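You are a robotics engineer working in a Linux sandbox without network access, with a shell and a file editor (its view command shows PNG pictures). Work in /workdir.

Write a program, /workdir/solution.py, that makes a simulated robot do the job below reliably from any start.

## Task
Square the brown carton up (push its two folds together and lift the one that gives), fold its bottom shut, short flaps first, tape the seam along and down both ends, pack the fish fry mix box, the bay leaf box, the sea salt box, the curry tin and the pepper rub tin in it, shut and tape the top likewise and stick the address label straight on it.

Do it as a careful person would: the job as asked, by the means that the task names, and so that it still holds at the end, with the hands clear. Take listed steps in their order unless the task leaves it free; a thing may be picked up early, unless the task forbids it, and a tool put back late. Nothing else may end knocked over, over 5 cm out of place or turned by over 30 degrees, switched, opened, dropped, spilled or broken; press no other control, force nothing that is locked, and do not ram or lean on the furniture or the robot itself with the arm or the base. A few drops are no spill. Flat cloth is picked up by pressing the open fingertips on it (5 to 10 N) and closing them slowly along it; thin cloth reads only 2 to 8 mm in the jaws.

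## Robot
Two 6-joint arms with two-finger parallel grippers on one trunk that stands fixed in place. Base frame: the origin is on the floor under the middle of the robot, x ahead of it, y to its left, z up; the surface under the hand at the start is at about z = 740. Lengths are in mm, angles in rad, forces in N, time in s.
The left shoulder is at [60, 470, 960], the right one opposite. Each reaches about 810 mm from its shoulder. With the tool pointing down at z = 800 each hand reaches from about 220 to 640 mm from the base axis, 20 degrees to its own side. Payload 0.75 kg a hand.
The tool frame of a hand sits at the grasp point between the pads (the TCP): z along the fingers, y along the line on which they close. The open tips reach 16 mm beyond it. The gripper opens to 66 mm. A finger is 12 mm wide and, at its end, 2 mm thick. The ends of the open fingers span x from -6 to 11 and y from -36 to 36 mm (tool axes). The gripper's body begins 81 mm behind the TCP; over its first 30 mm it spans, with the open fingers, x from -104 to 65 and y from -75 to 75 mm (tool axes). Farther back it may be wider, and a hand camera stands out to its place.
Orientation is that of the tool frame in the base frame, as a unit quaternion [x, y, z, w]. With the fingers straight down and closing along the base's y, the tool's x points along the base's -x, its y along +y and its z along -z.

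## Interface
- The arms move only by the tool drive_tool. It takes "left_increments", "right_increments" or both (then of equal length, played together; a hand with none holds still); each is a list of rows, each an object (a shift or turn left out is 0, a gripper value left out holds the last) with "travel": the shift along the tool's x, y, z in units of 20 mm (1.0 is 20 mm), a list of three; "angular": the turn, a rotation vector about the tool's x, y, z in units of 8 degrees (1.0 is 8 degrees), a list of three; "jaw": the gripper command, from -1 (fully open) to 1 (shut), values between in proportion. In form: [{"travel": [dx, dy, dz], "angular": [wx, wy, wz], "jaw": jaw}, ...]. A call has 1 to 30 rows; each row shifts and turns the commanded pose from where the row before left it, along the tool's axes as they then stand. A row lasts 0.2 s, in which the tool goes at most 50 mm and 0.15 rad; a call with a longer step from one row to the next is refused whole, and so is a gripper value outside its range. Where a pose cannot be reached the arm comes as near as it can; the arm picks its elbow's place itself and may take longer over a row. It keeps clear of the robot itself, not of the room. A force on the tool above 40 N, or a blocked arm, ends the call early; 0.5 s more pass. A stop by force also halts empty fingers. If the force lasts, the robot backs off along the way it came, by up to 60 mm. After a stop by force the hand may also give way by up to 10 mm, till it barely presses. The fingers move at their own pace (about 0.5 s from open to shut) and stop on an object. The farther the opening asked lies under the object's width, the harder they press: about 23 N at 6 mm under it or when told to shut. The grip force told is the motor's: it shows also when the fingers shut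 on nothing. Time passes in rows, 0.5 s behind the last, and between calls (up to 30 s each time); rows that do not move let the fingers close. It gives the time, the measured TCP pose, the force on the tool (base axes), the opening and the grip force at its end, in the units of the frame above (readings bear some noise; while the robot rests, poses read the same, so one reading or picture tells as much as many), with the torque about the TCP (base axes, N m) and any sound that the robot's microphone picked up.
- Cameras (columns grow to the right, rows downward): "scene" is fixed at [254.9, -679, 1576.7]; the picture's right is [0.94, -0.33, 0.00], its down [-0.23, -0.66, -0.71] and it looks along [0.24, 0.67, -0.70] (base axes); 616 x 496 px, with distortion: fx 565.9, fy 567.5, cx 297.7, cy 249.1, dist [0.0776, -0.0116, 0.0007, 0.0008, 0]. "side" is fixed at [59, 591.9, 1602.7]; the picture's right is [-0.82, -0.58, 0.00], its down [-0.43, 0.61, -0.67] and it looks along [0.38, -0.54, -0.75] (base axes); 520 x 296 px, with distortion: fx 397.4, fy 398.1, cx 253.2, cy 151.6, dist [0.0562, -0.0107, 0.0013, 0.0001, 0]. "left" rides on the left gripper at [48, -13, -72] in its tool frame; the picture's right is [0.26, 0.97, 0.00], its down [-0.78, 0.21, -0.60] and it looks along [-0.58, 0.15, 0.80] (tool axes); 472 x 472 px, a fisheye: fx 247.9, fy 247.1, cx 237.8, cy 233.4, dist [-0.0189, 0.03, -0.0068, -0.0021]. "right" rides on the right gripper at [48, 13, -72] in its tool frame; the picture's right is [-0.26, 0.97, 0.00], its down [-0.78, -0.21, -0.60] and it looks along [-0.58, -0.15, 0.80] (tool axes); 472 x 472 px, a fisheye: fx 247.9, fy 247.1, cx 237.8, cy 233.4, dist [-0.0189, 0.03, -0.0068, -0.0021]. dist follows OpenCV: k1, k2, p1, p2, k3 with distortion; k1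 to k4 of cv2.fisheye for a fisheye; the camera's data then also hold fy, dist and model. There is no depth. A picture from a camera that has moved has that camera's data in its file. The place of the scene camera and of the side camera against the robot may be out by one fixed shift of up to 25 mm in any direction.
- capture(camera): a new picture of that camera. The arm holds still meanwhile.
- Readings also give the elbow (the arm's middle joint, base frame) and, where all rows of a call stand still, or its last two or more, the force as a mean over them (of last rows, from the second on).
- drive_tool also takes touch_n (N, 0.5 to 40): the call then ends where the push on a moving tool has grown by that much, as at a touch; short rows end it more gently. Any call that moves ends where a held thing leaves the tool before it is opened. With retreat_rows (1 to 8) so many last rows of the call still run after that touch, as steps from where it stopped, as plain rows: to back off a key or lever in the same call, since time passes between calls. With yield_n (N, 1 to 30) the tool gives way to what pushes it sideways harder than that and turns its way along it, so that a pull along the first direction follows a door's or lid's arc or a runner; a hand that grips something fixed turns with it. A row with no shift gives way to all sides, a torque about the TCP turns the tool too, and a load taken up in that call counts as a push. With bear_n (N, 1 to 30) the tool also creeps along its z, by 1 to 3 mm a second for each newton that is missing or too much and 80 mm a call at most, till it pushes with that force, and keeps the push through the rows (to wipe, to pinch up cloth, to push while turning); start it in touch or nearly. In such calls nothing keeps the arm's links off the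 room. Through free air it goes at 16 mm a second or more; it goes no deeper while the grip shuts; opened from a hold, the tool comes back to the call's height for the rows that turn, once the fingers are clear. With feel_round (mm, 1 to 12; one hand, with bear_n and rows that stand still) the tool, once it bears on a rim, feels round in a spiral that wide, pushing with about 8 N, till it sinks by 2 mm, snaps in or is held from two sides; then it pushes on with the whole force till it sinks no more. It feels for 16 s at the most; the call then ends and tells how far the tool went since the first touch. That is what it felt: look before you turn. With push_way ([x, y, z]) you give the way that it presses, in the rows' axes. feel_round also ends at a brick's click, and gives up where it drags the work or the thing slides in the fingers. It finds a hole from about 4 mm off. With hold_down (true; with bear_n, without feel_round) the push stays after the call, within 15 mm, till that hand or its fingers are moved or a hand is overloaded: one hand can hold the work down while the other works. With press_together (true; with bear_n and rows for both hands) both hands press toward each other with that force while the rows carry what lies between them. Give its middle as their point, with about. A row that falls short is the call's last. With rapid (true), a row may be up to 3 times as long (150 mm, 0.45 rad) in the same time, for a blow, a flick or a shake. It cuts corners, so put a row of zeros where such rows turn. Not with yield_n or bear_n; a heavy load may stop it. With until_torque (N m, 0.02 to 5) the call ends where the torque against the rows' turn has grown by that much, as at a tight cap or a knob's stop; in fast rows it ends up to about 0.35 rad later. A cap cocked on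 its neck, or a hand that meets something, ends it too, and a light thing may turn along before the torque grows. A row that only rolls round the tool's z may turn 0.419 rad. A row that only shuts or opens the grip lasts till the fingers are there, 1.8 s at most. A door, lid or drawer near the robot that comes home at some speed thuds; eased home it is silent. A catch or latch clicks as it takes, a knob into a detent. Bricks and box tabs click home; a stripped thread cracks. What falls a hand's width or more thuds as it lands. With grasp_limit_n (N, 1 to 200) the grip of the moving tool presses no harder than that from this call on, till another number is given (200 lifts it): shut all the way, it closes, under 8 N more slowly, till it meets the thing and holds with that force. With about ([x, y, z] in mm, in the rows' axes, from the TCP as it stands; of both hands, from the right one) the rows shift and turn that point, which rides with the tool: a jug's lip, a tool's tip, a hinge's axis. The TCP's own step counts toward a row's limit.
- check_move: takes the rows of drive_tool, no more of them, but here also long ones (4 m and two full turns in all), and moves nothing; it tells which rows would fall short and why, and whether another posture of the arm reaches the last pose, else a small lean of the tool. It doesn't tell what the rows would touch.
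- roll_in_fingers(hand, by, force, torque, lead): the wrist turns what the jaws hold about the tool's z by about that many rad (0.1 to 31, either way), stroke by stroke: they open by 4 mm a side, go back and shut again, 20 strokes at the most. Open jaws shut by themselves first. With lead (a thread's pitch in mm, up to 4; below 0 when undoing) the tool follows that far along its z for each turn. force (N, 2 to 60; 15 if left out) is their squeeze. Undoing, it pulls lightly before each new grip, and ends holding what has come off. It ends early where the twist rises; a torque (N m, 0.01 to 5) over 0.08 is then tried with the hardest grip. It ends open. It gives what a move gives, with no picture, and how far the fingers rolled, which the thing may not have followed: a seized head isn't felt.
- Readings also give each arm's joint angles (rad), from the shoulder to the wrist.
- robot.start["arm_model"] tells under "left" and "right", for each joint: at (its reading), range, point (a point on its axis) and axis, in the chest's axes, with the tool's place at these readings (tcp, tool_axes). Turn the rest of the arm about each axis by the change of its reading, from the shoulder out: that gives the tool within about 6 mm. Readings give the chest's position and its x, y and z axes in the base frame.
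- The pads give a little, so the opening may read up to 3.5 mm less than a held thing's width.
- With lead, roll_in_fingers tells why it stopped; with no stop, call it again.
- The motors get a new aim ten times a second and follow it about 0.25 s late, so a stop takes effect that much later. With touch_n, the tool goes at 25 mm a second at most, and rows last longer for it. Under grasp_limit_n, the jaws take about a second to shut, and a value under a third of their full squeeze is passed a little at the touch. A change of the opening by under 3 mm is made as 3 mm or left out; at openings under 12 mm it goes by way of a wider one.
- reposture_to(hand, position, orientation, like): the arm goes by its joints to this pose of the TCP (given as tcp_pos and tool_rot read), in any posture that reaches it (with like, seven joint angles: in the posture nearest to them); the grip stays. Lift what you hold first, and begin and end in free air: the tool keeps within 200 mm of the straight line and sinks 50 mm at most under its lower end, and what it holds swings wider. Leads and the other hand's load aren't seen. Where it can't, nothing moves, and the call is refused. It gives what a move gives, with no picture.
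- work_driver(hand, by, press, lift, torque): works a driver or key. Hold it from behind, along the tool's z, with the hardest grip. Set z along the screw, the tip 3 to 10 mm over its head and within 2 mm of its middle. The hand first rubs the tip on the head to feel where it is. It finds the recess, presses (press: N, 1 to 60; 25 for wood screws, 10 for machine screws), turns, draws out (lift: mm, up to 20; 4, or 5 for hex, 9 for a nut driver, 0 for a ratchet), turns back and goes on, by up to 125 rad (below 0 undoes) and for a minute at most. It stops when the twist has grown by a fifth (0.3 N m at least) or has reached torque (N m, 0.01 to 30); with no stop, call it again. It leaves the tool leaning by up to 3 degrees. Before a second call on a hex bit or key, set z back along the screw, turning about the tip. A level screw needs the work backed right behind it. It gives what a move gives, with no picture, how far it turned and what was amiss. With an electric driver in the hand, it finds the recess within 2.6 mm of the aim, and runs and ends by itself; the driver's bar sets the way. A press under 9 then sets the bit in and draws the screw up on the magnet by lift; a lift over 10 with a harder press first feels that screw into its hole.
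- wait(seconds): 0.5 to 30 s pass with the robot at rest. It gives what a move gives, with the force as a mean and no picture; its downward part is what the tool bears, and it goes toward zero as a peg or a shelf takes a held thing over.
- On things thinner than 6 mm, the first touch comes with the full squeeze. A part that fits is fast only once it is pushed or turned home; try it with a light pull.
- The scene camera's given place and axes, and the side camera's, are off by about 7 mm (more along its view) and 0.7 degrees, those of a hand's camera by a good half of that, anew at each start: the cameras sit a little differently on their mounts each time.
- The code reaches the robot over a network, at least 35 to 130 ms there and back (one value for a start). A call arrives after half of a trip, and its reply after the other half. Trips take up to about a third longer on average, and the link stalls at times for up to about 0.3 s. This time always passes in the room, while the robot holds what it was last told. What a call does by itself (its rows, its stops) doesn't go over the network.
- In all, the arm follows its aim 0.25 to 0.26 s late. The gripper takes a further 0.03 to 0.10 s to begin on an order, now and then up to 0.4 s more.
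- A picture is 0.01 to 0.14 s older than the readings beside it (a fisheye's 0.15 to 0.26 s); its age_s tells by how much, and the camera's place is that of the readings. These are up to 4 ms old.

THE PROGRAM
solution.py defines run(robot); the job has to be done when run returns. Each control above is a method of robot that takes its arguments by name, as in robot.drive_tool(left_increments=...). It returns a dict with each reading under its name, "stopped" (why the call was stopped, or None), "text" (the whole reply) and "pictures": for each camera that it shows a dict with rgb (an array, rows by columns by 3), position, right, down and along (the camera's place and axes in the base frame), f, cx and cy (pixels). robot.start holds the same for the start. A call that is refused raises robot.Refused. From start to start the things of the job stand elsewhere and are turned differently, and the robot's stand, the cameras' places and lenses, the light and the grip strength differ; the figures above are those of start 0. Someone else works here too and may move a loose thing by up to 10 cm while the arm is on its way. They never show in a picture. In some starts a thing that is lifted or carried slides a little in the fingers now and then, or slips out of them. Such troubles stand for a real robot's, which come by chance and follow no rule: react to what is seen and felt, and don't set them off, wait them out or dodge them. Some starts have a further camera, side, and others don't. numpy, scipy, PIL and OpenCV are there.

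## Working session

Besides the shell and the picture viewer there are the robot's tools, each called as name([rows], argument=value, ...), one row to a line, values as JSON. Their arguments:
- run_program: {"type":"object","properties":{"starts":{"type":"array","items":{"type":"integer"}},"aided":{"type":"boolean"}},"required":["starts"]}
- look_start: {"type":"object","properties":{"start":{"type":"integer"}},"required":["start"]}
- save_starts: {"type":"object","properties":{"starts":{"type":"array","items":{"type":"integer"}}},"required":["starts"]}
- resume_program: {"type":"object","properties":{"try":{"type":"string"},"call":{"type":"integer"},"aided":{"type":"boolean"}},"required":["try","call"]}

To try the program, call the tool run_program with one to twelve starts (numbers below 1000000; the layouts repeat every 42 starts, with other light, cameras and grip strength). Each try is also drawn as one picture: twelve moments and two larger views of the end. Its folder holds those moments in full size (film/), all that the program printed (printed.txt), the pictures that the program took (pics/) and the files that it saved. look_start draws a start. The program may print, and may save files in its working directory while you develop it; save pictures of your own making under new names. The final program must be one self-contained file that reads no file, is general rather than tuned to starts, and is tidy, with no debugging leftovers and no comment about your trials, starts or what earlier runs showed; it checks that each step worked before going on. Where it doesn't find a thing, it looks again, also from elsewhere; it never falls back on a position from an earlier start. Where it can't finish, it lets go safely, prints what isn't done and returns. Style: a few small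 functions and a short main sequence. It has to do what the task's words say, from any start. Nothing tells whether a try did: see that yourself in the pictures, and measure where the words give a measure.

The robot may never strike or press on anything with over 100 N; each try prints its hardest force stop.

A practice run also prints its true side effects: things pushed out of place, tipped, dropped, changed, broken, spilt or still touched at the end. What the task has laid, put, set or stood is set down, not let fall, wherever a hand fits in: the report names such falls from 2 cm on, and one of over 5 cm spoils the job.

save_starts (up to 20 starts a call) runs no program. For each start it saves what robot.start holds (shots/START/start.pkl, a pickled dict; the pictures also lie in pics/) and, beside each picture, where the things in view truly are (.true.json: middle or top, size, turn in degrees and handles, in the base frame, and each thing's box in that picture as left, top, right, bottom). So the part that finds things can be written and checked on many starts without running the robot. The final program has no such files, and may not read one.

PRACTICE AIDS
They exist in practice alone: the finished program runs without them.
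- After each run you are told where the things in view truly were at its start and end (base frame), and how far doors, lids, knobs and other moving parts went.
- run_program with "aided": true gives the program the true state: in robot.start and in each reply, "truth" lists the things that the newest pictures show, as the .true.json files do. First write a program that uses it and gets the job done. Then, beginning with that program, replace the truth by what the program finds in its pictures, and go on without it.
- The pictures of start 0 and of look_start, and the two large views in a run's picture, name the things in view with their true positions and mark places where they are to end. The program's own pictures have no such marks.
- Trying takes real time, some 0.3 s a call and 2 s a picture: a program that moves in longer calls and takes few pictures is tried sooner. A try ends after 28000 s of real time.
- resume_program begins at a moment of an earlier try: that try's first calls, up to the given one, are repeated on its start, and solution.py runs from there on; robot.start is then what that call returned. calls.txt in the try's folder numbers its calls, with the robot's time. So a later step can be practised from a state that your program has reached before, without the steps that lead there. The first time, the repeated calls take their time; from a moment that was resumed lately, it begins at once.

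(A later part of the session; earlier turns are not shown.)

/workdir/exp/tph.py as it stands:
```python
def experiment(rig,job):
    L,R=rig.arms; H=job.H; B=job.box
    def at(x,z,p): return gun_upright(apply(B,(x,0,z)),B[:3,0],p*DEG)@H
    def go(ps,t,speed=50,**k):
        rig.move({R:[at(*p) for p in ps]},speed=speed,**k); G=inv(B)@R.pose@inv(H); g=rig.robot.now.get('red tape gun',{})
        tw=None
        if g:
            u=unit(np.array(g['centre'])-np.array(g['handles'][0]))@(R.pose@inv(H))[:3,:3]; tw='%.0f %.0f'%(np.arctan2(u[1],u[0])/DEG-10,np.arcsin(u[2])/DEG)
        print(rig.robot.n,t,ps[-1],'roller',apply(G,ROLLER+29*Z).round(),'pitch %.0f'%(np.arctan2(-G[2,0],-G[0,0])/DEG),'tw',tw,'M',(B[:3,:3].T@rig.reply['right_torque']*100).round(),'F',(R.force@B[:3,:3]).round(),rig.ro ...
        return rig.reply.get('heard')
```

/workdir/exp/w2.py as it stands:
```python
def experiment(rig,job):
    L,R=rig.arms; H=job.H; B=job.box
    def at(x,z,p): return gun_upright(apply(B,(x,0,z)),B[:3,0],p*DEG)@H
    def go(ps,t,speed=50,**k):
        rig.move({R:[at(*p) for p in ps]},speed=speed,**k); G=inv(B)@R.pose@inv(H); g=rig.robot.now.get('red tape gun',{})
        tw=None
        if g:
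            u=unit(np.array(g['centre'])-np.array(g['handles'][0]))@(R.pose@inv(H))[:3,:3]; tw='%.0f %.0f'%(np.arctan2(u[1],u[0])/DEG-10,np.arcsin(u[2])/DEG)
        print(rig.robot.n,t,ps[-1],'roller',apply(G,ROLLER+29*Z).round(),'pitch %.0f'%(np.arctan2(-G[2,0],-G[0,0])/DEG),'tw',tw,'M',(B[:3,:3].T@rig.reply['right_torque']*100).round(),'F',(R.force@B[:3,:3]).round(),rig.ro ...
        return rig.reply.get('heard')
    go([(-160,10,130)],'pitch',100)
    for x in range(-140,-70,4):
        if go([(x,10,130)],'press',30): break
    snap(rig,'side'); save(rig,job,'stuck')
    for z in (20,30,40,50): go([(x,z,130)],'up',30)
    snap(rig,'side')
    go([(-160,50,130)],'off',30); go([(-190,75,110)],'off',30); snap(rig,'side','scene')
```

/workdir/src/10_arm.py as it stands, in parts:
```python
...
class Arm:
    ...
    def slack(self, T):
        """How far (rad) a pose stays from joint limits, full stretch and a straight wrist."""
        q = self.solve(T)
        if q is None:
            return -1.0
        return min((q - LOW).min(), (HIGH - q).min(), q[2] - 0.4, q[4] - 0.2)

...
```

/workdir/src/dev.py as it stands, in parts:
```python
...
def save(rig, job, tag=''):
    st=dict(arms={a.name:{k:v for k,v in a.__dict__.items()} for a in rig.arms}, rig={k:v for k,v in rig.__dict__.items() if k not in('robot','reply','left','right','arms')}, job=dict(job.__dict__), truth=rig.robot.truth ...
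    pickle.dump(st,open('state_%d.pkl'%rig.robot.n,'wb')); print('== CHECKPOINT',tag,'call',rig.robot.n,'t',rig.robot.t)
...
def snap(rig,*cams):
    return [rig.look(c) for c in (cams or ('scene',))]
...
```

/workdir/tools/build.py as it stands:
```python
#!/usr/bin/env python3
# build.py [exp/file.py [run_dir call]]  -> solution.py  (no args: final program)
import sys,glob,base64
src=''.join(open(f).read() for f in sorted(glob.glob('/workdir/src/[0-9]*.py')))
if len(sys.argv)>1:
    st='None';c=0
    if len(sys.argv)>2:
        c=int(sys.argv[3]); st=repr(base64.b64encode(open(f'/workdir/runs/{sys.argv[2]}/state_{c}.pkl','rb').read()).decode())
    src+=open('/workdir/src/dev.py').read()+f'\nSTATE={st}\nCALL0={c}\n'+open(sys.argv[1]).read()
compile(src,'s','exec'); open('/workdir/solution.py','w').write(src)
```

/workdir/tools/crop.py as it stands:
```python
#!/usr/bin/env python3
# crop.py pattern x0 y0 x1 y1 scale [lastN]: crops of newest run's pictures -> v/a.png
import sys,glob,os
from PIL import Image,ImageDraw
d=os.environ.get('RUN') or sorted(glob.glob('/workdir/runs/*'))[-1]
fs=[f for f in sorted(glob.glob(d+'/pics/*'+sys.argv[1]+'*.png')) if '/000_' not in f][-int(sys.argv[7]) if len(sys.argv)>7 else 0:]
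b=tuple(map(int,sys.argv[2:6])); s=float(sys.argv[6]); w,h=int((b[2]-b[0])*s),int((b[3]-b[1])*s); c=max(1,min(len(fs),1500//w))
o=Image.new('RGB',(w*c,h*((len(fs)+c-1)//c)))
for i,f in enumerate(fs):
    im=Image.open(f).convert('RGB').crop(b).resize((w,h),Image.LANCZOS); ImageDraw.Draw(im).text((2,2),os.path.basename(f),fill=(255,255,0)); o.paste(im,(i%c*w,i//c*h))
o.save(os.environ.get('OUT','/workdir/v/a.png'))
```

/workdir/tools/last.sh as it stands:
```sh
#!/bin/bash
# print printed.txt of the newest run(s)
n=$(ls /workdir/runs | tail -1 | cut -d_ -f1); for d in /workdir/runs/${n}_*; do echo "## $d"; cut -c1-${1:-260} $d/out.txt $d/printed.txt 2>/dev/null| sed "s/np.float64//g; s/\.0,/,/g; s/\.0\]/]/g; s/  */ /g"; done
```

resume_program(try="062_start27", call=108, aided=true)

```text
start 27: the program ran to its end; ended at 189 s after 0 calls; force stops 0; side effects: parcel back bottom is still touched; parcel front bottom is still touched; parcel gun is still touched; picture: runs/064_start27/film.png
truly, at the start (base frame, mm): brown carton middle [395.0, -45.0, 742.0], turned -90.0 degrees; fish fry mix box middle [375.0, 275.0, 772.0], turned 135.0 degrees; brown carton inside top [350.0, -45.0, 828.0], turned -90.0 degrees; bay leaf box middle [482.0, 306.0, 767.0], turned 135.0 degrees; sea salt box middle [483.0, 446.0, 769.0], turned 135.0 degrees; curry tin middle [412.0, 383.0, 772.0], turned 132.0 degrees; pepper rub tin middle [554.0, 368.0, 772.0], turned 132.0 degrees; address label middle [639.0, -430.0, 815.0], turned -90.0 degrees; brown carton front bottom flap middle [301.0, -45.0, 742.0], turned to 0.0 degrees (shut 90.0, open 0.0); brown carton left bottom flap middle [305.0, -10.0, 749.0], turned to 0.0 degrees (shut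 90.0, open 0.0); brown carton left wall middle [395.0, -10.0, 749.0], turned to 2.0 degrees (shut 90.0, open 0.0); brown carton back bottom flap middle [301.0, -215.0, 752.0], turned to 0.0 degrees (shut 90.0, open 0.0); brown carton back wall middle [395.0, -215.0, 752.0], turned to 178.0 degrees (shut 90.0, open 0.0); seasoning board middle [445.0, 339.0, 746.0], turned 132.0 degrees; brown carton left top flap middle [485.0, -10.0, 749.0], turned to 0.0 degrees (shut 90.0, open 0.0); brown carton front top flap middle [489.0, -45.0, 742.0], turned to 0.0 degrees (shut 90.0, open 0.0)
truly, at the end (base frame, mm): brown carton middle [369.0, -209.0, 876.0], turned -37.0 degrees; fish fry mix box middle [375.0, 275.0, 772.0], turned 135.0 degrees; brown carton inside top [422.0, -140.0, 921.0], turned -37.0 degrees; bay leaf box middle [482.0, 306.0, 767.0], turned 135.0 degrees; sea salt box middle [483.0, 446.0, 769.0], turned 135.0 degrees; curry tin middle [412.0, 383.0, 772.0], turned 132.0 degrees; pepper rub tin middle [554.0, 368.0, 772.0], turned 132.0 degrees; address label middle [639.0, -430.0, 815.0], turned -90.0 degrees; brown carton left bottom flap middle [361.0, -95.0, 923.0], turned to 90.0 degrees (shut 90.0, open 0.0); brown carton left wall middle [327.0, -68.0, 876.0], turned to 88.2 degrees (shut 90.0, open 0.0); red tape gun middle [612.0, -281.0, 1001.0], turned 147.0 degrees; brown carton front bottom flap middle [395.0, -175.0, 927.0], turned to 90.3 degrees (shut 90.0, open 0.0); brown carton back bottom flap middle [453.0, -109.0, 927.0], turned to 90.3 degrees (shut 90.0, open 0.0); brown carton back wall middle [479.0, -74.0, 876.0], turned to 91.8 degrees (shut 90.0, open 0.0); brown carton left top flap middle [327.0, -68.0, 786.0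], turned to 0.0 degrees (shut 90.0, open 0.0); brown carton right bottom flap middle [487.0, -188.0, 923.0], turned to 90.0 degrees (shut 90.0, open 0.0)
truly, parts that move: brown carton front bottom flap turns from 90 (shut) to 0 (open) degrees: 0 at the start, 0 to 90.3 on the way, 90.3 at the end; brown carton left bottom flap turns from 90 (shut) to 0 (open) degrees: 0 at the start, 0 to 90 on the way, 90 at the end; brown carton left wall turns from 90 (shut) to 0 (open) degrees: 2 at the start, 2 to 88.2 on the way, 88.2 at the end; brown carton back bottom flap turns from 90 (shut) to 0 (open) degrees: 0 at the start, 0 to 90.3 on the way, 90.3 at the end; brown carton back wall turns from 90 (shut) to 0 (open) degrees: 178 at the start, 91.8 to 178 on the way, 91.8 at the end; brown carton left top flap turns from 90 (shut) to 0 (open) degrees: 0 at the start, 0 to 0 on the way, 0 at the end; brown carton front top flap turns from 90 (shut) to 0 (open) degrees: 0 at the start, 0 to 0 on the way, 0 at the end; brown carton right bottom flap turns from 90 (shut) to 0 (open) degrees: 90 at the start, 90 to 90 on the way, 90 at the end
```

```bash
cd /workdir && tools/last.sh 200; python3 tools/crop.py side 230 90 430 250 3 3
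```

```text
## /workdir/runs/064_start27
Traceback (most recent call last):
 File "solution.py", line 668, in run
 try: experiment(rig,job)
 ~~~~~~~~~~^^^^^^^^^
 File "solution.py", line 696, in experiment
 go([(-160,10,130)],'pitch',100)
 ~~^^^^^^^^^^^^^^^^^^^^^^^^^^^^^
 File "solution.py", line 690, in go
 rig.move({R:[at(*p) for p in ps]},speed=speed,**k); G=inv(B)@R.pose@inv(H); g=rig.robot.now.get('red tape gun',{})
 ~~~~~~~~^^^^^^^^^^^^^^^^^^^^^^^^^^^^^^^^^^^^^^^^^^
 File "solution.py", line 236, in move
 ways = {arm: [arm.aim] + [arm.as_read(T) for T in (way if isinstance(way, list) else [way])]
 ~~~~~~~~~~~^^^
 File "solution.py", line 170, in as_read
 raise Failed(f"the {self.name} arm cannot reach {np.round(T[:3, 3])}")
<run_path>.Failed: the right arm cannot reach [ 674. -320. 1011.]

== CHECKPOINT end call 108 t 188.9Traceback (most recent call last):
    fh = fp.fileno()
         ^^^^^^^^^
AttributeError: '_idat' object has no attribute 'fileno'

During handling of the above exception, another exception occurred:

Traceback (most recent call last):
  File "/workdir/tools/crop.py", line 11, in <module>
    o.save(os.environ.get('OUT','/workdir/v/a.png'))
    ~~~~~~^^^^^^^^^^^^^^^^^^^^^^^^^^^^^^^^^^^^^^^^^^
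ValueError: cannot write empty image
```

```bash
cd /workdir && cat exp/tph.py > exp/w2.py; cat >> exp/w2.py <<'EOF'
    print([(p,round(float(R.slack(at(-142,0,p))),2)) for p in range(105,135,3)])
    P=max(p for p in range(100,140) if R.slack(at(-142,0,p))>0.0)
    go([(-142,0,P)],'pitch',60)
    for x in range(-136,-70,4):
        if go([(x,0,P)],'press',30): break
    snap(rig,'side'); save(rig,job,'stuck')
    for z in (10,20,30,40): go([(x,z,P)],'up',30)
    snap(rig,'side')
    go([(-140,40,P-5)],'off',30); go([(-170,60,100)],'off',30); snap(rig,'side','scene')
EOF
python3 tools/build.py exp/w2.py 062_start27 108
```

```text
(no output)
```

resume_program(try="062_start27", call=108, aided=true)

```text
start 27: the program ran to its end; ended at 217 s after 28 calls; force stops 0; side effects: parcel back bottom is still touched; parcel front bottom is still touched; parcel gun is still touched; picture: runs/065_start27/film.png
truly, at the start (base frame, mm): brown carton middle [395.0, -45.0, 742.0], turned -90.0 degrees; fish fry mix box middle [375.0, 275.0, 772.0], turned 135.0 degrees; brown carton inside top [350.0, -45.0, 828.0], turned -90.0 degrees; bay leaf box middle [482.0, 306.0, 767.0], turned 135.0 degrees; sea salt box middle [483.0, 446.0, 769.0], turned 135.0 degrees; curry tin middle [412.0, 383.0, 772.0], turned 132.0 degrees; pepper rub tin middle [554.0, 368.0, 772.0], turned 132.0 degrees; address label middle [639.0, -430.0, 815.0], turned -90.0 degrees; brown carton front bottom flap middle [301.0, -45.0, 742.0], turned to 0.0 degrees (shut 90.0, open 0.0); brown carton left bottom flap middle [305.0, -10.0, 749.0], turned to 0.0 degrees (shut 90.0, open 0.0); brown carton left wall middle [395.0, -10.0, 749.0], turned to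 2.0 degrees (shut 90.0, open 0.0); brown carton back bottom flap middle [301.0, -215.0, 752.0], turned to 0.0 degrees (shut 90.0, open 0.0); brown carton back wall middle [395.0, -215.0, 752.0], turned to 178.0 degrees (shut 90.0, open 0.0); seasoning board middle [445.0, 339.0, 746.0], turned 132.0 degrees; brown carton left top flap middle [485.0, -10.0, 749.0], turned to 0.0 degrees (shut 90.0, open 0.0); brown carton front top flap middle [489.0, -45.0, 742.0], turned to 0.0 degrees (shut 90.0, open 0.0)
truly, at the end (base frame, mm): brown carton middle [369.0, -209.0, 876.0], turned -37.0 degrees; fish fry mix box middle [375.0, 275.0, 772.0], turned 135.0 degrees; brown carton inside top [422.0, -140.0, 921.0], turned -37.0 degrees; bay leaf box middle [482.0, 306.0, 767.0], turned 135.0 degrees; sea salt box middle [483.0, 446.0, 769.0], turned 135.0 degrees; curry tin middle [412.0, 383.0, 772.0], turned 132.0 degrees; pepper rub tin middle [554.0, 368.0, 772.0], turned 132.0 degrees; address label middle [639.0, -430.0, 815.0], turned -90.0 degrees; brown carton left bottom flap middle [361.0, -95.0, 923.0], turned to 90.0 degrees (shut 90.0, open 0.0); brown carton left wall middle [327.0, -68.0, 876.0], turned to 88.1 degrees (shut 90.0, open 0.0); red tape gun middle [629.0, -290.0, 1052.0], turned 118.0 degrees; brown carton front bottom flap middle [395.0, -175.0, 927.0], turned to 90.3 degrees (shut 90.0, open 0.0); brown carton back bottom flap middle [452.0, -109.0, 927.0], turned to 90.3 degrees (shut 90.0, open 0.0); brown carton back wall middle [479.0, -74.0, 876.0], turned to 91.9 degrees (shut 90.0, open 0.0); brown carton left top flap middle [327.0, -68.0, 786.0], turned to 0.0 degrees (shut 90.0, open 0.0); brown carton right bottom flap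 middle [487.0, -188.0, 923.0], turned to 90.0 degrees (shut 90.0, open 0.0)
truly, parts that move: brown carton front bottom flap turns from 90 (shut) to 0 (open) degrees: 0 at the start, 0 to 90.3 on the way, 90.3 at the end; brown carton left bottom flap turns from 90 (shut) to 0 (open) degrees: 0 at the start, 0 to 90 on the way, 90 at the end; brown carton left wall turns from 90 (shut) to 0 (open) degrees: 2 at the start, 2 to 88.2 on the way, 88.1 at the end; brown carton back bottom flap turns from 90 (shut) to 0 (open) degrees: 0 at the start, 0 to 90.3 on the way, 90.3 at the end; brown carton back wall turns from 90 (shut) to 0 (open) degrees: 178 at the start, 91.8 to 178 on the way, 91.9 at the end; brown carton left top flap turns from 90 (shut) to 0 (open) degrees: 0 at the start, 0 to 0 on the way, 0 at the end; brown carton front top flap turns from 90 (shut) to 0 (open) degrees: 0 at the start, 0 to 0 on the way, 0 at the end; brown carton right bottom flap turns from 90 (shut) to 0 (open) degrees: 90 at the start, 90 to 90 on the way, 90 at the end
```

```bash
cd /workdir && tools/last.sh 200; python3 tools/crop.py side 230 90 430 250 3 3
```

```text
## /workdir/runs/065_start27
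[(105, 0.75), (108, 0.7), (111, 0.65), (114, 0.58), (117, 0.52), (120, 0.44), (123, 0.37), (126, 0.28), (129, 0.18), (132, 0.05)]
 [109] right hand out of reach, approached as far as the arm can: row 9 (row 9: the arm is stretched; short by 3.0 mm and 0.017 rad)
109 pitch (-142, 0, 132) roller [-151. -9. 4.] pitch 129 tw 0 1 M [-4. 29. -1.] F [12. 8. -5.] [369, -209, 876] 21.9 0.05
110 press (-136, 0, 132) roller [-139. -7. -15.] pitch 132 tw -1 1 M [16. 16. 0.] F [-20. -15. -5.] [369, -209, 876] 21.9 0.15
111 press (-132, 0, 132) roller [-138. -6. -15.] pitch 132 tw -0 1 M [13. 22. 3.] F [-20. -15. -4.] [369, -209, 876] 21.9 0.21
112 press (-128, 0, 132) roller [-138. -6. -14.] pitch 132 tw -1 1 M [12. 31. 3.] F [-21. -15. -3.] [369, -209, 876] 21.9 0.25
113 press (-124, 0, 132) roller [-138. -5. -16.] pitch 132 tw -0 1 M [11. 37. 6.] F [-21. -14. -5.] [369, -209, 876] 21.9 0.3
114 press (-120, 0, 132) roller [-136. -4. -15.] pitch 131 tw 0 1 M [12. 50. -2.] F [-18. -12. -5.] [369, -209, 876] 21.9 0.34
115 press (-116, 0, 132) roller [-135. -3. -15.] pitch 131 tw 1 0 M [17. 55. 8.] F [-21. -13. -4.] [369, -209, 876] 21.9 0.37
116 press (-112, 0, 132) roller [-134. -2. -15.] pitch 131 tw 1 0 M [22. 60. 11.] F [-22. -13. -3.] [369, -209, 876] 22.1 0.39
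117 press (-108, 0, 132) roller [-132. -1. -15.] pitch 131 tw 2 0 M [16. 61. 15.] F [-22. -13. -5.] [369, -209, 876] 22.3 0.4
118 press (-104, 0, 132) roller [-131. -1. -16.] pitch 131 tw 2 0 M [20. 66. 12.] F [-22. -12. -5.] [369, -209, 876] 22.3 0.42
119 press (-100, 0, 132) roller [-130. -0. -15.] pitch 131 tw 3 1 M [21. 68. 15.] F [-21. -11. -5.] [369, -209, 876] 22.5 0.44
120 press (-96, 0, 132) roller [-127. 0. -15.] pitch 131 tw 4 1 M [15. 70. 16.] F [-22. -11. -5.] [369, -209, 876] 22.8 0.45
121 press (-92, 0, 132) roller [-125. 1. -15.] pitch 130 tw 5 0 M [18. 75. 23.] F [-21. -10. -4.] [369, -209, 876] 23.0 0.47
122 press (-88, 0, 132) roller [-122. 2. -16.] pitch 131 tw 7 -0 M [22. 78. 11.] F [-19. -11. -5.] [369, -209, 876] 23.5 0.48
123 press (-84, 0, 132) roller [-121. 1. -15.] pitch 130 tw 7 0 M [ 3. 111. -22.] F [-14. -6. -6.] [369, -209, 876] 23.7 0.5
124 press (-80, 0, 132) roller [-120. 3. -16.] pitch 130 tw 7 0 M [ 7. 105. -2.] F [-22. -9. -5.] [369, -209, 876] 23.7 0.51
125 press (-76, 0, 132) roller [-119. 3. -15.] pitch 130 tw 8 1 M [ 10. 108. -1.] F [-22. -11. -5.] [369, -209, 876] 23.9 0.52
126 press (-72, 0, 132) roller [-114. 3. -16.] pitch 130 tw 10 1 M [ 11. 108. 5.] F [-21. -10. -4.] [369, -209, 876] 24.8 0.54
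== CHECKPOINT stuck call 127 t 205.9
128 up (-72, 10, 132) roller [-111. 3. -11.] pitch 130 tw 11 1 M [-34. 135. -22.] F [ -8. 0. -10.] [369, -209, 876] 25.3 0.54
129 up (-72, 20, 132) roller [-109. 3. -1.] pitch 130 tw 12 1 M [-32. 130. -9.] F [ -9. -1. -10.] [369, -209, 876] 25.8 0.55
130 up (-72, 30, 132) roller [-108. 3. 9.] pitch 130 tw 12 2 M [-29. 128. -7.] F [ -7. 1. -10.] [369, -209, 876] 26.0 0.56
131 up (-72, 40, 132) roller [-108. 2. 21.] pitch 130 tw 12 2 M [ -7. 120. 7.] F [-15. -6. -8.] [369, -209, 876] 26.0 0.56
133 off (-140, 40, 127) roller [-143. -8. 43.] pitch 127 tw 2 -4 M [-18. 14. 3.] F [14. 11. -7.] [369, -209, 876] 22.1 0.06
134 off (-170, 60, 100) roller [-178. -4. 53.] pitch 101 tw 0 -4 M [ 3. -17. 2.] F [-14. -14. 2.] [369, -209, 876] 21.9 0.5
== CHECKPOINT end call 136 t 216.7
```

```bash
cd /workdir; cat exp/tph.py | sed 's/apply(B,(x,0,z))/apply(B,(x,35,z))/' > exp/w3.py; cat >> exp/w3.py <<'EOF'
    go([(180,100,55),(-90,110,30)],'over',100)
    for p in (15,25,32,39,46,53,60,67):
        go([(-90,85,p)],'at',60)
        go([(-90,66,p)],'touch',40)
        h=go([(-90,48,p)],'press',30)
        if h: break
        go([(-90,100,p)],'lift',60)
    snap(rig,'side')
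    for x,q in ((-65,p),(-40,p-8),(-15,p-16),(10,p-24),(35,p-32),(60,p-40)): go([(x-24,48,q),(x,48,q)],'pull',40)
    snap(rig,'side','scene')
EOF
python3 tools/build.py exp/w3.py 057_start27 152
```

```text
(no output)
```

resume_program(try="057_start27", call=152, aided=true)

```text
start 27: the program ran to its end; ended at 288 s after 42 calls; force stops 0; side effects: parcel back bottom is still touched; parcel gun is still touched; picture: runs/066_start27/film.png
truly, at the start (base frame, mm): brown carton middle [395.0, -45.0, 742.0], turned -90.0 degrees; fish fry mix box middle [375.0, 275.0, 772.0], turned 135.0 degrees; brown carton inside top [350.0, -45.0, 828.0], turned -90.0 degrees; bay leaf box middle [482.0, 306.0, 767.0], turned 135.0 degrees; sea salt box middle [483.0, 446.0, 769.0], turned 135.0 degrees; curry tin middle [412.0, 383.0, 772.0], turned 132.0 degrees; pepper rub tin middle [554.0, 368.0, 772.0], turned 132.0 degrees; address label middle [639.0, -430.0, 815.0], turned -90.0 degrees; brown carton front bottom flap middle [301.0, -45.0, 742.0], turned to 0.0 degrees (shut 90.0, open 0.0); brown carton left bottom flap middle [305.0, -10.0, 749.0], turned to 0.0 degrees (shut 90.0, open 0.0); brown carton left wall middle [395.0, -10.0, 749.0], turned to 2.0 degrees (shut 90.0, open 0.0); brown carton back bottom flap middle [301.0, -215.0, 752.0], turned to 0.0 degrees (shut 90.0, open 0.0); brown carton back wall middle [395.0, -215.0, 752.0], turned to 178.0 degrees (shut 90.0, open 0.0); seasoning board middle [445.0, 339.0, 746.0], turned 132.0 degrees; brown carton left top flap middle [485.0, -10.0, 749.0], turned to 0.0 degrees (shut 90.0, open 0.0); brown carton front top flap middle [489.0, -45.0, 742.0],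 turned to 0.0 degrees (shut 90.0, open 0.0)
truly, at the end (base frame, mm): brown carton middle [384.0, -138.0, 876.0], turned -19.0 degrees; fish fry mix box middle [375.0, 275.0, 772.0], turned 135.0 degrees; brown carton inside top [413.0, -56.0, 921.0], turned -19.0 degrees; bay leaf box middle [482.0, 306.0, 767.0], turned 135.0 degrees; sea salt box middle [483.0, 446.0, 769.0], turned 135.0 degrees; curry tin middle [412.0, 383.0, 772.0], turned 132.0 degrees; pepper rub tin middle [554.0, 368.0, 772.0], turned 132.0 degrees; address label middle [639.0, -430.0, 815.0], turned -90.0 degrees; brown carton back bottom flap middle [432.0, -16.0, 927.0], turned to 90.1 degrees (shut 90.0, open 0.0); brown carton back wall middle [446.0, 25.0, 876.0], turned to 91.8 degrees (shut 90.0, open 0.0); red tape gun middle [257.0, -34.0, 1037.0], turned -18.0 degrees; brown carton right bottom flap middle [490.0, -81.0, 923.0], turned to 89.8 degrees (shut 90.0, open 0.0); brown carton left bottom flap middle [341.0, -32.0, 923.0], turned to 89.8 degrees (shut 90.0, open 0.0); brown carton front bottom flap middle [399.0, -97.0, 927.0], turned to 90.1 degrees (shut 90.0, open 0.0); brown carton right wall middle [530.0, -96.0, 876.0], turned to 88.2 degrees (shut 90.0, open 0.0); brown carton left wall middle [300.0, -16.0, 876.0], turned to 88.2 degrees (shut 90.0, open 0.0)
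truly, parts that move: brown carton front bottom flap turns from 90 (shut) to 0 (open) degrees: 0 at the start, 0 to 90.3 on the way, 90.1 at the end; brown carton left bottom flap turns from 90 (shut) to 0 (open) degrees: 0 at the start, 0 to 90 on the way, 89.8 at the end; brown carton left wall turns from 90 (shut) to 0 (open) degrees: 2 at the start, 2 to 88.3 on the way, 88.2 at the end; brown carton back bottom flap turns from 90 (shut) to 0 (open) degrees: 0 at the start, 0 to 90.3 on the way, 90.1 at the end; brown carton back wall turns from 90 (shut) to 0 (open) degrees: 178 at the start, 91.7 to 178 on the way, 91.8 at the end; brown carton left top flap turns from 90 (shut) to 0 (open) degrees: 0 at the start, 0 to 0 on the way, 0 at the end; brown carton front top flap turns from 90 (shut) to 0 (open) degrees: 0 at the start, 0 to 0 on the way, 0 at the end; brown carton right bottom flap turns from 90 (shut) to 0 (open) degrees: 90 at the start, 89.8 to 90 on the way, 89.8 at the end
```

```bash
cd /workdir && tools/last.sh 200
```

```text
## /workdir/runs/066_start27
 [153] heard: snap
153 over (-90, 110, 30) roller [-85. 41. 96.] pitch 31 tw -3 -1 M [ 11. -36. -19.] F [ 6. 8. -3.] [385, -136, 876] 22.3 0.93
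154 at (-90, 85, 15) roller [-90. 36. 80.] pitch 15 tw -4 -1 M [ 25. -29. -10.] F [-1. -2. 0.] [385, -136, 876] 22.3 0.91
155 touch (-90, 66, 15) roller [-91. 35. 67.] pitch 14 tw -1 -1 M [26. 11. -6.] F [-1. -2. 2.] [385, -136, 876] 21.9 0.89
156 press (-90, 48, 15) roller [-91. 34. 57.] pitch 13 tw 2 -0 M [19. 59. 7.] F [-1. -2. 5.] [385, -136, 876] 22.1 0.88
157 lift (-90, 100, 15) roller [-85. 39. 76.] pitch 16 tw -0 -0 M [-16. -34. 1.] F [ -1. 0. -10.] [385, -136, 876] 21.9 0.93
158 at (-90, 85, 25) roller [-85. 40. 69.] pitch 25 tw 0 -0 M [ 17. -13. -6.] F [ 4. 5. -4.] [385, -136, 876] 21.6 0.91
159 touch (-90, 66, 25) roller [-89. 35. 66.] pitch 24 tw -0 -0 M [23. 9. -6.] F [0. 0. 1.] [385, -136, 876] 21.6 0.89
160 press (-90, 48, 25) roller [-91. 32. 57.] pitch 23 tw 2 0 M [16. 60. 5.] F [-1. -2. 6.] [385, -136, 876] 22.1 0.87
161 lift (-90, 100, 25) roller [-86. 39. 75.] pitch 26 tw -0 -1 M [-15. -33. 0.] F [ 0. 0. -10.] [385, -136, 876] 21.9 0.92
162 at (-90, 85, 32) roller [-83. 41. 70.] pitch 33 tw 0 -1 M [ 13. -13. -11.] F [ 5. 6. -4.] [385, -136, 876] 21.6 0.9
163 touch (-90, 66, 32) roller [-87. 35. 66.] pitch 31 tw -0 -1 M [24. 18. -9.] F [2. 2. 2.] [385, -136, 876] 21.6 0.88
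164 press (-90, 48, 32) roller [-90. 31. 57.] pitch 30 tw 3 0 M [ 8. 56. -9.] F [1. 0. 4.] [385, -136, 876] 22.3 0.87
165 lift (-90, 100, 32) roller [-84. 38. 74.] pitch 33 tw 0 -1 M [-15. -27. 5.] F [ 1. -0. -11.] [385, -136, 876] 21.9 0.92
166 at (-90, 85, 39) roller [-84. 40. 73.] pitch 39 tw -0 -2 M [ 21. -15. -12.] F [ 5. 6. -3.] [385, -136, 876] 21.6 0.89
167 touch (-90, 66, 39) roller [-88. 35. 66.] pitch 39 tw -0 -1 M [28. 2. -6.] F [-0. -1. 2.] [385, -136, 876] 21.6 0.87
168 press (-90, 48, 39) roller [-91. 32. 59.] pitch 37 tw 2 -1 M [16. 56. 4.] F [-1. -2. 6.] [385, -136, 876] 22.1 0.86
169 lift (-90, 100, 39) roller [-84. 39. 73.] pitch 41 tw -0 -2 M [-13. -27. -1.] F [ 0. -0. -10.] [385, -136, 876] 21.6 0.91
170 at (-90, 85, 46) roller [-86. 41. 73.] pitch 46 tw -0 -2 M [ 14. -13. -5.] F [ 6. 6. -4.] [385, -136, 876] 21.6 0.88
171 touch (-90, 66, 46) roller [-88. 36. 66.] pitch 46 tw 0 -1 M [32. 13. -9.] F [2. 2. 2.] [385, -136, 876] 21.6 0.86
172 press (-90, 48, 46) roller [-92. 32. 61.] pitch 44 tw 3 -1 M [18. 52. 8.] F [-1. -1. 7.] [385, -136, 876] 21.9 0.85
173 lift (-90, 100, 46) roller [-86. 39. 74.] pitch 48 tw 0 -2 M [-14. -28. 0.] F [ 0. -1. -11.] [385, -137, 876] 21.9 0.89
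174 at (-90, 85, 53) roller [-86. 39. 74.] pitch 53 tw 0 -1 M [ 16. -4. -10.] F [ 6. 6. -3.] [385, -137, 876] 21.6 0.87
175 touch (-90, 66, 53) roller [-88. 34. 65.] pitch 53 tw -0 -2 M [27. 6. -6.] F [2. 1. 2.] [385, -137, 876] 21.6 0.85
176 press (-90, 48, 53) roller [-91. 31. 63.] pitch 51 tw 1 -1 M [15. 48. 6.] F [-1. -1. 9.] [385, -137, 876] 21.9 0.84
177 lift (-90, 100, 53) roller [-85. 39. 74.] pitch 55 tw 0 -2 M [-15. -21. 4.] F [ -0. 1. -11.] [385, -137, 876] 21.9 0.88
178 at (-90, 85, 60) roller [-84. 40. 72.] pitch 60 tw 0 -2 M [17. -8. -9.] F [ 7. 7. -2.] [385, -137, 876] 21.6 0.85
179 touch (-90, 66, 60) roller [-87. 35. 66.] pitch 60 tw 1 -2 M [ 27. -12. -10.] F [-0. -1. 3.] [385, -137, 876] 21.6 0.83
180 press (-90, 48, 60) roller [-90. 29. 64.] pitch 59 tw 1 -1 M [16. 33. 2.] F [ 1. 0. 10.] [385, -137, 876] 21.9 0.82
181 lift (-90, 100, 60) roller [-84. 37. 73.] pitch 62 tw 1 -1 M [ -9. -21. 2.] F [ -0. -1. -11.] [385, -137, 876] 21.9 0.87
182 at (-90, 85, 67) roller [-84. 40. 72.] pitch 67 tw -0 -1 M [ 19. -6. -11.] F [ 7. 6. -3.] [385, -137, 876] 21.6 0.84
183 touch (-90, 66, 67) roller [-88. 35. 65.] pitch 67 tw 0 -2 M [ 29. -14. -5.] F [-1. -1. 3.] [385, -137, 876] 21.6 0.82
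184 press (-90, 48, 67) roller [-90. 28. 65.] pitch 66 tw 0 0 M [23. 11. -2.] F [ 1. -1. 11.] [385, -137, 876] 21.9 0.81
185 lift (-90, 100, 67) roller [-84. 39. 74.] pitch 69 tw 0 -0 M [-15. -20. 0.] F [ 0. -0. -10.] [384, -138, 876] 21.6 0.85
187 pull (-65, 48, 67) roller [-75. 33. 60.] pitch 65 tw 4 0 M [13. 69. 13.] F [-6. -5. 6.] [384, -138, 876] 22.3 0.76
188 pull (-40, 48, 59) roller [-50. 33. 56.] pitch 57 tw 6 -1 M [ 8. 75. 9.] F [-5. -3. 3.] [384, -138, 876] 23.0 0.73
189 pull (-15, 48, 51) roller [-22. 34. 51.] pitch 50 tw 7 -1 M [ 2. 65. 16.] F [-5. -6. 1.] [384, -138, 876] 23.0 0.68
190 pull (10, 48, 43) roller [ 3. 34. 49.] pitch 42 tw 7 -1 M [-1. 58. 15.] F [-4. -6. -1.] [384, -138, 876] 23.0 0.61
191 pull (35, 48, 35) roller [28. 35. 49.] pitch 34 tw 6 -1 M [-4. 57. 22.] F [-3. -7. -2.] [384, -138, 876] 22.8 0.53
192 pull (60, 48, 27) roller [54. 35. 48.] pitch 26 tw 5 -1 M [-9. 56. 21.] F [-2. -5. -2.] [384, -138, 876] 22.8 0.43
== CHECKPOINT end call 194 t 287.9
```

```bash
cd /workdir && ls runs/066_start27/pics; python3 - <<'EOF'
from PIL import Image
import glob
fs=sorted(glob.glob('/workdir/runs/066_start27/pics/*.png'))
a=[Image.open(f) for f in fs if 'side' in f]; b=[Image.open(f) for f in fs if 'scene' in f]
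c=[Image.open('/workdir/runs/057_start27/pics/191_scene.png')]
o=Image.new('RGB',(1500,1200))
for i,im in enumerate(a): o.paste(im.crop((170,60,350,210)).resize((720,600),Image.LANCZOS),(i*750,0))
for i,im in enumerate(c+b[-1:]): o.paste(im.crop((240,120,540,370)).resize((720,600),Image.LANCZOS),(i*750,600))
o.save('/workdir/v/a.png')
EOF
```

```text
193_scene.json
193_scene.png
230_side.json
230_side.png
238_side.json
238_side.png
239_scene.json
239_scene.png
```

View /workdir/v/a.png

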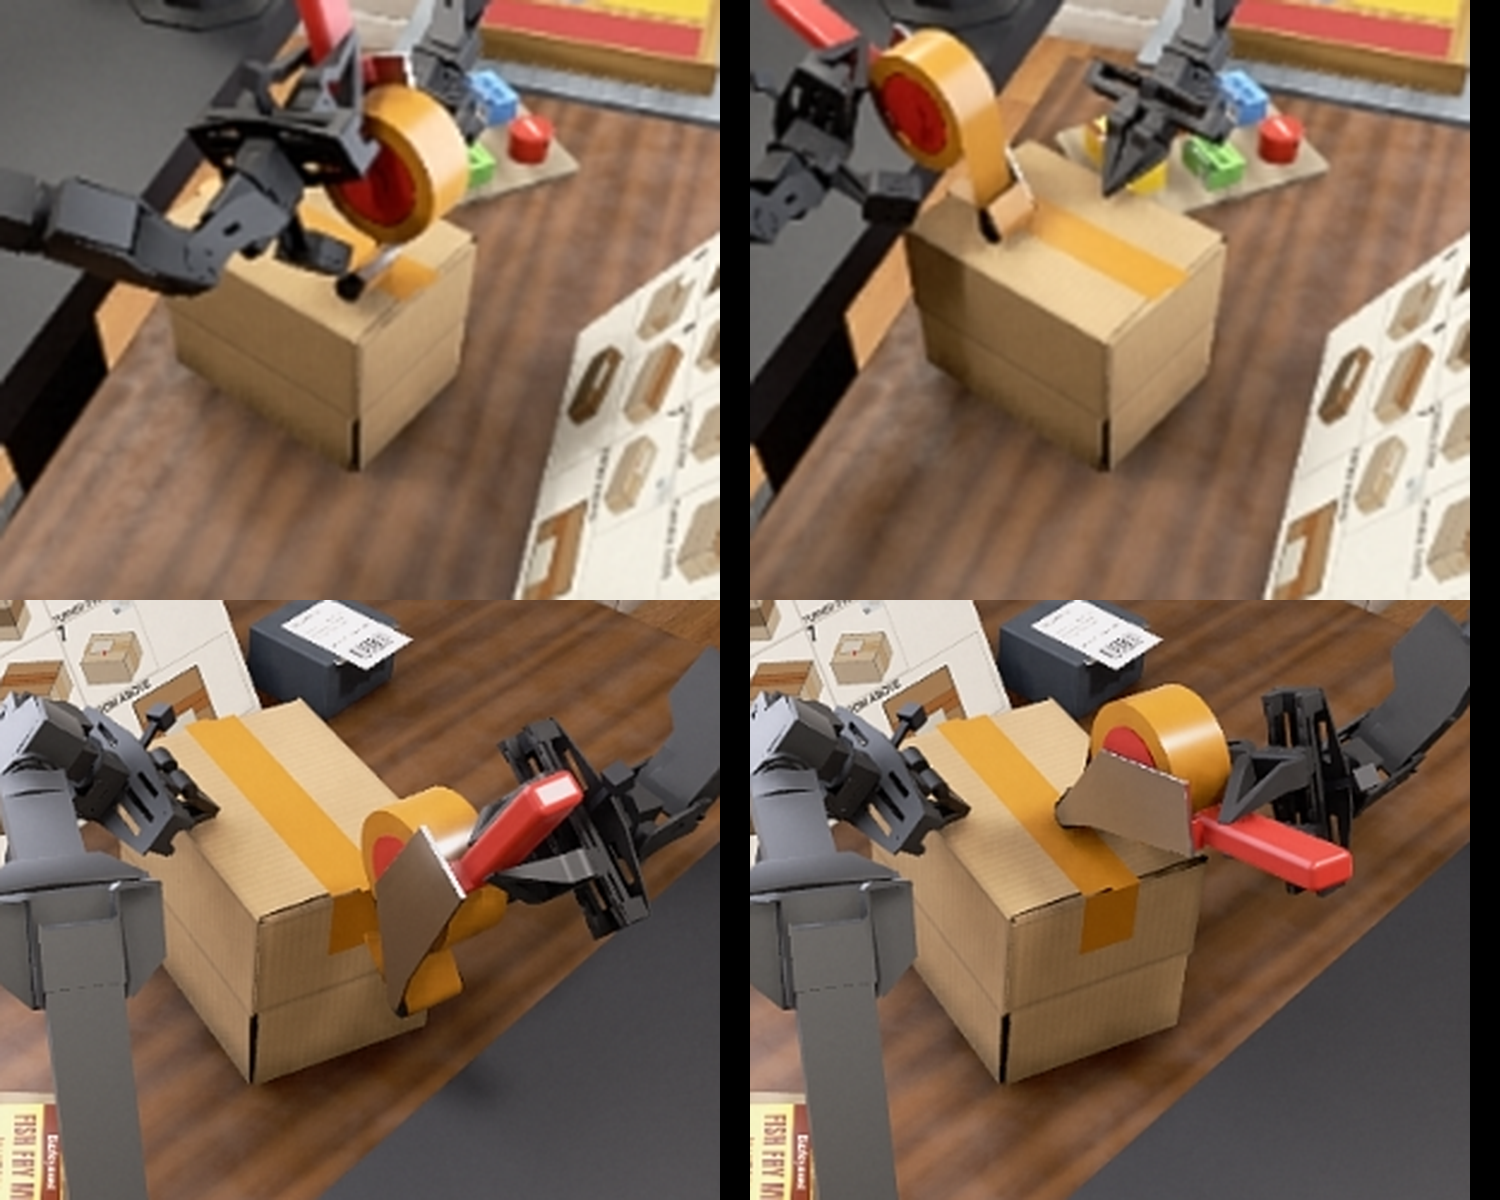

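```bash
cd /workdir; cat exp/tph.py > exp/w3.py; cat >> exp/w3.py <<'EOF'
    go([(-170,100,90),(-100,110,60)],'over',100)
    for p in (40,48,56,62,68,74,80):
        go([(-100,85,p)],'at',60)
        h=go([(-100,48,p)],'press',30)
        if h: break
        go([(-100,100,p)],'lift',60)
    snap(rig,'side')
EOF
python3 tools/build.py exp/w3.py 062_start27 108
```

```text
(no output)
```

resume_program(try="062_start27", call=108, aided=true)

```text
start 27: the program ran to its end; ended at 216 s after 23 calls; force stops 0; side effects: parcel back bottom is still touched; parcel front bottom is still touched; parcel gun is still touched; picture: runs/067_start27/film.png
truly, at the start (base frame, mm): brown carton middle [395.0, -45.0, 742.0], turned -90.0 degrees; fish fry mix box middle [375.0, 275.0, 772.0], turned 135.0 degrees; brown carton inside top [350.0, -45.0, 828.0], turned -90.0 degrees; bay leaf box middle [482.0, 306.0, 767.0], turned 135.0 degrees; sea salt box middle [483.0, 446.0, 769.0], turned 135.0 degrees; curry tin middle [412.0, 383.0, 772.0], turned 132.0 degrees; pepper rub tin middle [554.0, 368.0, 772.0], turned 132.0 degrees; address label middle [639.0, -430.0, 815.0], turned -90.0 degrees; brown carton front bottom flap middle [301.0, -45.0, 742.0], turned to 0.0 degrees (shut 90.0, open 0.0); brown carton left bottom flap middle [305.0, -10.0, 749.0], turned to 0.0 degrees (shut 90.0, open 0.0); brown carton left wall middle [395.0, -10.0, 749.0], turned to 2.0 degrees (shut 90.0, open 0.0); brown carton back bottom flap middle [301.0, -215.0, 752.0], turned to 0.0 degrees (shut 90.0, open 0.0); brown carton back wall middle [395.0, -215.0, 752.0], turned to 178.0 degrees (shut 90.0, open 0.0); seasoning board middle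 [445.0, 339.0, 746.0], turned 132.0 degrees; brown carton left top flap middle [485.0, -10.0, 749.0], turned to 0.0 degrees (shut 90.0, open 0.0); brown carton front top flap middle [489.0, -45.0, 742.0], turned to 0.0 degrees (shut 90.0, open 0.0)
truly, at the end (base frame, mm): brown carton middle [369.0, -209.0, 876.0], turned -37.0 degrees; fish fry mix box middle [375.0, 275.0, 772.0], turned 135.0 degrees; brown carton inside top [422.0, -140.0, 921.0], turned -37.0 degrees; bay leaf box middle [482.0, 306.0, 767.0], turned 135.0 degrees; sea salt box middle [483.0, 446.0, 769.0], turned 135.0 degrees; curry tin middle [412.0, 383.0, 772.0], turned 132.0 degrees; pepper rub tin middle [554.0, 368.0, 772.0], turned 132.0 degrees; address label middle [639.0, -430.0, 815.0], turned -90.0 degrees; brown carton left bottom flap middle [361.0, -95.0, 923.0], turned to 90.0 degrees (shut 90.0, open 0.0); brown carton left wall middle [327.0, -68.0, 876.0], turned to 88.2 degrees (shut 90.0, open 0.0); red tape gun middle [524.0, -213.0, 1140.0], turned -26.0 degrees; brown carton front bottom flap middle [396.0, -175.0, 927.0], turned to 90.3 degrees (shut 90.0, open 0.0); brown carton back bottom flap middle [453.0, -109.0, 927.0], turned to 90.2 degrees (shut 90.0, open 0.0); brown carton back wall middle [479.0, -74.0, 876.0], turned to 91.8 degrees (shut 90.0, open 0.0); brown carton left top flap middle [327.0, -68.0, 786.0], turned to 0.0 degrees (shut 90.0, open 0.0); brown carton right bottom flap middle [487.0, -188.0, 923.0], turned to 90.0 degrees (shut 90.0, open 0.0)
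truly, parts that move: brown carton front bottom flap turns from 90 (shut) to 0 (open) degrees: 0 at the start, 0 to 90.3 on the way, 90.3 at the end; brown carton left bottom flap turns from 90 (shut) to 0 (open) degrees: 0 at the start, 0 to 90 on the way, 90 at the end; brown carton left wall turns from 90 (shut) to 0 (open) degrees: 2 at the start, 2 to 88.2 on the way, 88.2 at the end; brown carton back bottom flap turns from 90 (shut) to 0 (open) degrees: 0 at the start, 0 to 90.3 on the way, 90.2 at the end; brown carton back wall turns from 90 (shut) to 0 (open) degrees: 178 at the start, 91.8 to 178 on the way, 91.8 at the end; brown carton left top flap turns from 90 (shut) to 0 (open) degrees: 0 at the start, 0 to 0 on the way, 0 at the end; brown carton front top flap turns from 90 (shut) to 0 (open) degrees: 0 at the start, 0 to 0 on the way, 0 at the end; brown carton right bottom flap turns from 90 (shut) to 0 (open) degrees: 90 at the start, 90 to 90 on the way, 90 at the end
```

```bash
cd /workdir && tools/last.sh 200 | grep -v ' lift\| at '
```

```text
## /workdir/runs/067_start27
109 over (-100, 110, 60) roller [-131. -9. 101.] pitch 71 tw -0 1 M [ 10. -26. 5.] F [ -5. -11. 1.] [369, -209, 876] 21.9 0.53
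111 press (-100, 48, 40) roller [-130. -9. 97.] pitch 70 tw -1 1 M [ 18. -25. -3.] F [ -4. -11. 1.] [369, -209, 876] 21.9 0.45
114 press (-100, 48, 48) roller [-128. -10. 92.] pitch 69 tw -1 0 M [ 20. -28. -3.] F [ -4. -11. 1.] [369, -209, 876] 21.9 0.36
117 press (-100, 48, 56) roller [-126. -12. 89.] pitch 67 tw -1 1 M [ 20. -28. -6.] F [ -4. -11. 1.] [369, -209, 876] 21.9 0.33
120 press (-100, 48, 62) roller [-122. -12. 84.] pitch 67 tw -0 1 M [ 15. -28. -6.] F [ -4. -11. -0.] [369, -209, 876] 21.9 0.34
123 press (-100, 48, 68) roller [-116. -13. 77.] pitch 67 tw -1 1 M [ 19. -23. 6.] F [ -4. -10. 0.] [369, -209, 876] 21.9 0.39
126 press (-100, 48, 74) roller [-103. -13. 70.] pitch 73 tw -1 1 M [ 9. -20. -6.] F [-0. -1. -0.] [369, -209, 876] 21.9 0.47
129 press (-100, 48, 80) roller [-104. -13. 67.] pitch 79 tw -0 1 M [ 15. -21. -3.] F [-1. -5. 0.] [369, -209, 876] 21.9 0.55
== CHECKPOINT end call 131 t 215.8
```

```bash
cd /workdir && tools/last.sh 200 | head -30; cat runs/067_start27/calls.txt | tail -26 | cut -c1-200
```

```text
## /workdir/runs/067_start27
 [109] right hand out of reach, approached as far as the arm can: row 12 (row 12: joint 4 at its end (1 is at the shoulder); short by 12.0 mm and 0.035 rad)
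109 over (-100, 110, 60) roller [-131. -9. 101.] pitch 71 tw -0 1 M [ 10. -26. 5.] F [ -5. -11. 1.] [369, -209, 876] 21.9 0.53
 [110] right hand out of reach, approached as far as the arm can: row 1 (row 1: joint 4 at its end (1 is at the shoulder); short by 10.0 mm and 0.035 rad)
110 at (-100, 85, 40) roller [-131. -10. 99.] pitch 70 tw -0 0 M [ 11. -32. -9.] F [ -5. -11. 0.] [369, -209, 876] 21.9 0.49
 [111] right hand out of reach, approached as far as the arm can: row 2 (row 2: joint 4 at its end (1 is at the shoulder); short by 7.0 mm and 0.035 rad)
111 press (-100, 48, 40) roller [-130. -9. 97.] pitch 70 tw -1 1 M [ 18. -25. -3.] F [ -4. -11. 1.] [369, -209, 876] 21.9 0.45
 [112] right hand out of reach, approached as far as the arm can: row 1 (row 1: joint 4 at its end (1 is at the shoulder); short by 10.0 mm and 0.035 rad)
112 lift (-100, 100, 40) roller [-130. -11. 97.] pitch 69 tw -1 1 M [ 15. -28. 0.] F [ -5. -12. 2.] [369, -209, 876] 21.9 0.52
 [113] right hand out of reach, approached as far as the arm can: row 1 (row 1: joint 4 at its end (1 is at the shoulder); short by 10.0 mm and 0.035 rad)
113 at (-100, 85, 48) roller [-130. -10. 95.] pitch 69 tw -0 1 M [ 17. -27. -2.] F [ -4. -12. 1.] [369, -209, 876] 21.9 0.44
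 [114] right hand out of reach, approached as far as the arm can: row 2 (row 2: joint 4 at its end (1 is at the shoulder); short by 7.0 mm and 0.035 rad)
114 press (-100, 48, 48) roller [-128. -10. 92.] pitch 69 tw -1 0 M [ 20. -28. -3.] F [ -4. -11. 1.] [369, -209, 876] 21.9 0.36
 [115] right hand out of reach, approached as far as the arm can: row 1 (row 1: joint 4 at its end (1 is at the shoulder); short by 10.0 mm and 0.035 rad)
115 lift (-100, 100, 48) roller [-127. -10. 92.] pitch 68 tw -0 0 M [ 17. -28. -4.] F [ -4. -11. 1.] [369, -209, 876] 21.9 0.47
 [116] right hand out of reach, approached as far as the arm can: row 1 (row 1: joint 4 at its end (1 is at the shoulder); short by 9.0 mm and 0.035 rad)
116 at (-100, 85, 56) roller [-127. -12. 92.] pitch 68 tw -1 0 M [ 16. -28. -3.] F [ -4. -11. 2.] [369, -209, 876] 21.9 0.43
 [117] right hand out of reach, approached as far as the arm can: row 2 (row 2: joint 4 at its end (1 is at the shoulder); short by 7.0 mm and 0.035 rad)
117 press (-100, 48, 56) roller [-126. -12. 89.] pitch 67 tw -1 1 M [ 20. -28. -6.] F [ -4. -11. 1.] [369, -209, 876] 21.9 0.33
 [118] right hand out of reach, approached as far as the arm can: row 1 (row 1: joint 4 at its end (1 is at the shoulder); short by 9.0 mm and 0.035 rad)
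118 lift (-100, 100, 56) roller [-126. -14. 88.] pitch 67 tw -1 1 M [ 13. -29. -8.] F [ -4. -11. 0.] [369, -209, 876] 21.9 0.48
 [119] right hand out of reach, approached as far as the arm can: row 1 (row 1: joint 4 at its end (1 is at the shoulder); short by 9.0 mm and 0.035 rad)
119 at (-100, 85, 62) roller [-124. -13. 88.] pitch 67 tw -0 0 M [ 13. -28. 1.] F [ -5. -11. -0.] [369, -209, 876] 21.9 0.46
 [120] right hand out of reach, approached as far as the arm can: row 2 (row 2: joint 4 at its end (1 is at the shoulder); short by 7.0 mm and 0.017 rad)
120 press (-100, 48, 62) roller [-122. -12. 84.] pitch 67 tw -0 1 M [ 15. -28. -6.] F [ -4. -11. -0.] [369, -209, 876] 21.9 0.34
 [121] right hand out of reach, approached as far as the arm can: row 1 (row 1: joint 4 at its end (1 is at the shoulder); short by 8.0 mm and 0.035 rad)
121 lift (-100, 100, 62) roller [-122. -12. 84.] pitch 67 tw -1 1 M [ 2. -24. -4.] F [-3. -9. -2.] [369, -209, 876] 21.9 0.51
 [122] right hand out of reach, approached as far as the arm can: row 1 (row 1: joint 4 at its end (1 is at the shoulder); short by 8.0 mm and 0.035 rad)
122 at (-100, 85, 68) roller [-122. -13. 86.] pitch 67 tw -1 1 M [ 12. -24. -2.] F [ -4. -11. 1.] [369, -209, 876] 21.9 0.52
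 [123] right hand out of reach, approached as far as the arm can: row 3 (row 3: joint 4 at its end (1 is at the shoulder); short by 6.0 mm and 0.017 rad)
106 188.4 s drive_tool
107 188.6 s capture
108 188.9 s capture
109 192.1 s drive_tool
110 192.9 s drive_tool
111 194.0 s drive_tool
112 194.8 s drive_tool
113 195.6 s drive_tool
114 196.6 s drive_tool
115 197.4 s drive_tool
116 198.3 s drive_tool
117 199.4 s drive_tool
118 200.5 s drive_tool
119 201.3 s drive_tool
120 202.4 s drive_tool
121 203.2 s drive_tool
122 204.1 s drive_tool
123 205.3 s drive_tool
124 206.1 s drive_tool
125 207.1 s drive_tool
126 209.4 s drive_tool
127 211.0 s drive_tool
128 212.2 s drive_tool
129 214.2 s drive_tool
130 215.8 s drive_tool
131 215.9 s capture
```

```bash
cd /workdir && python3 tools/build.py exp/w3.py 052_start27 104
```

```text
(no output)
```

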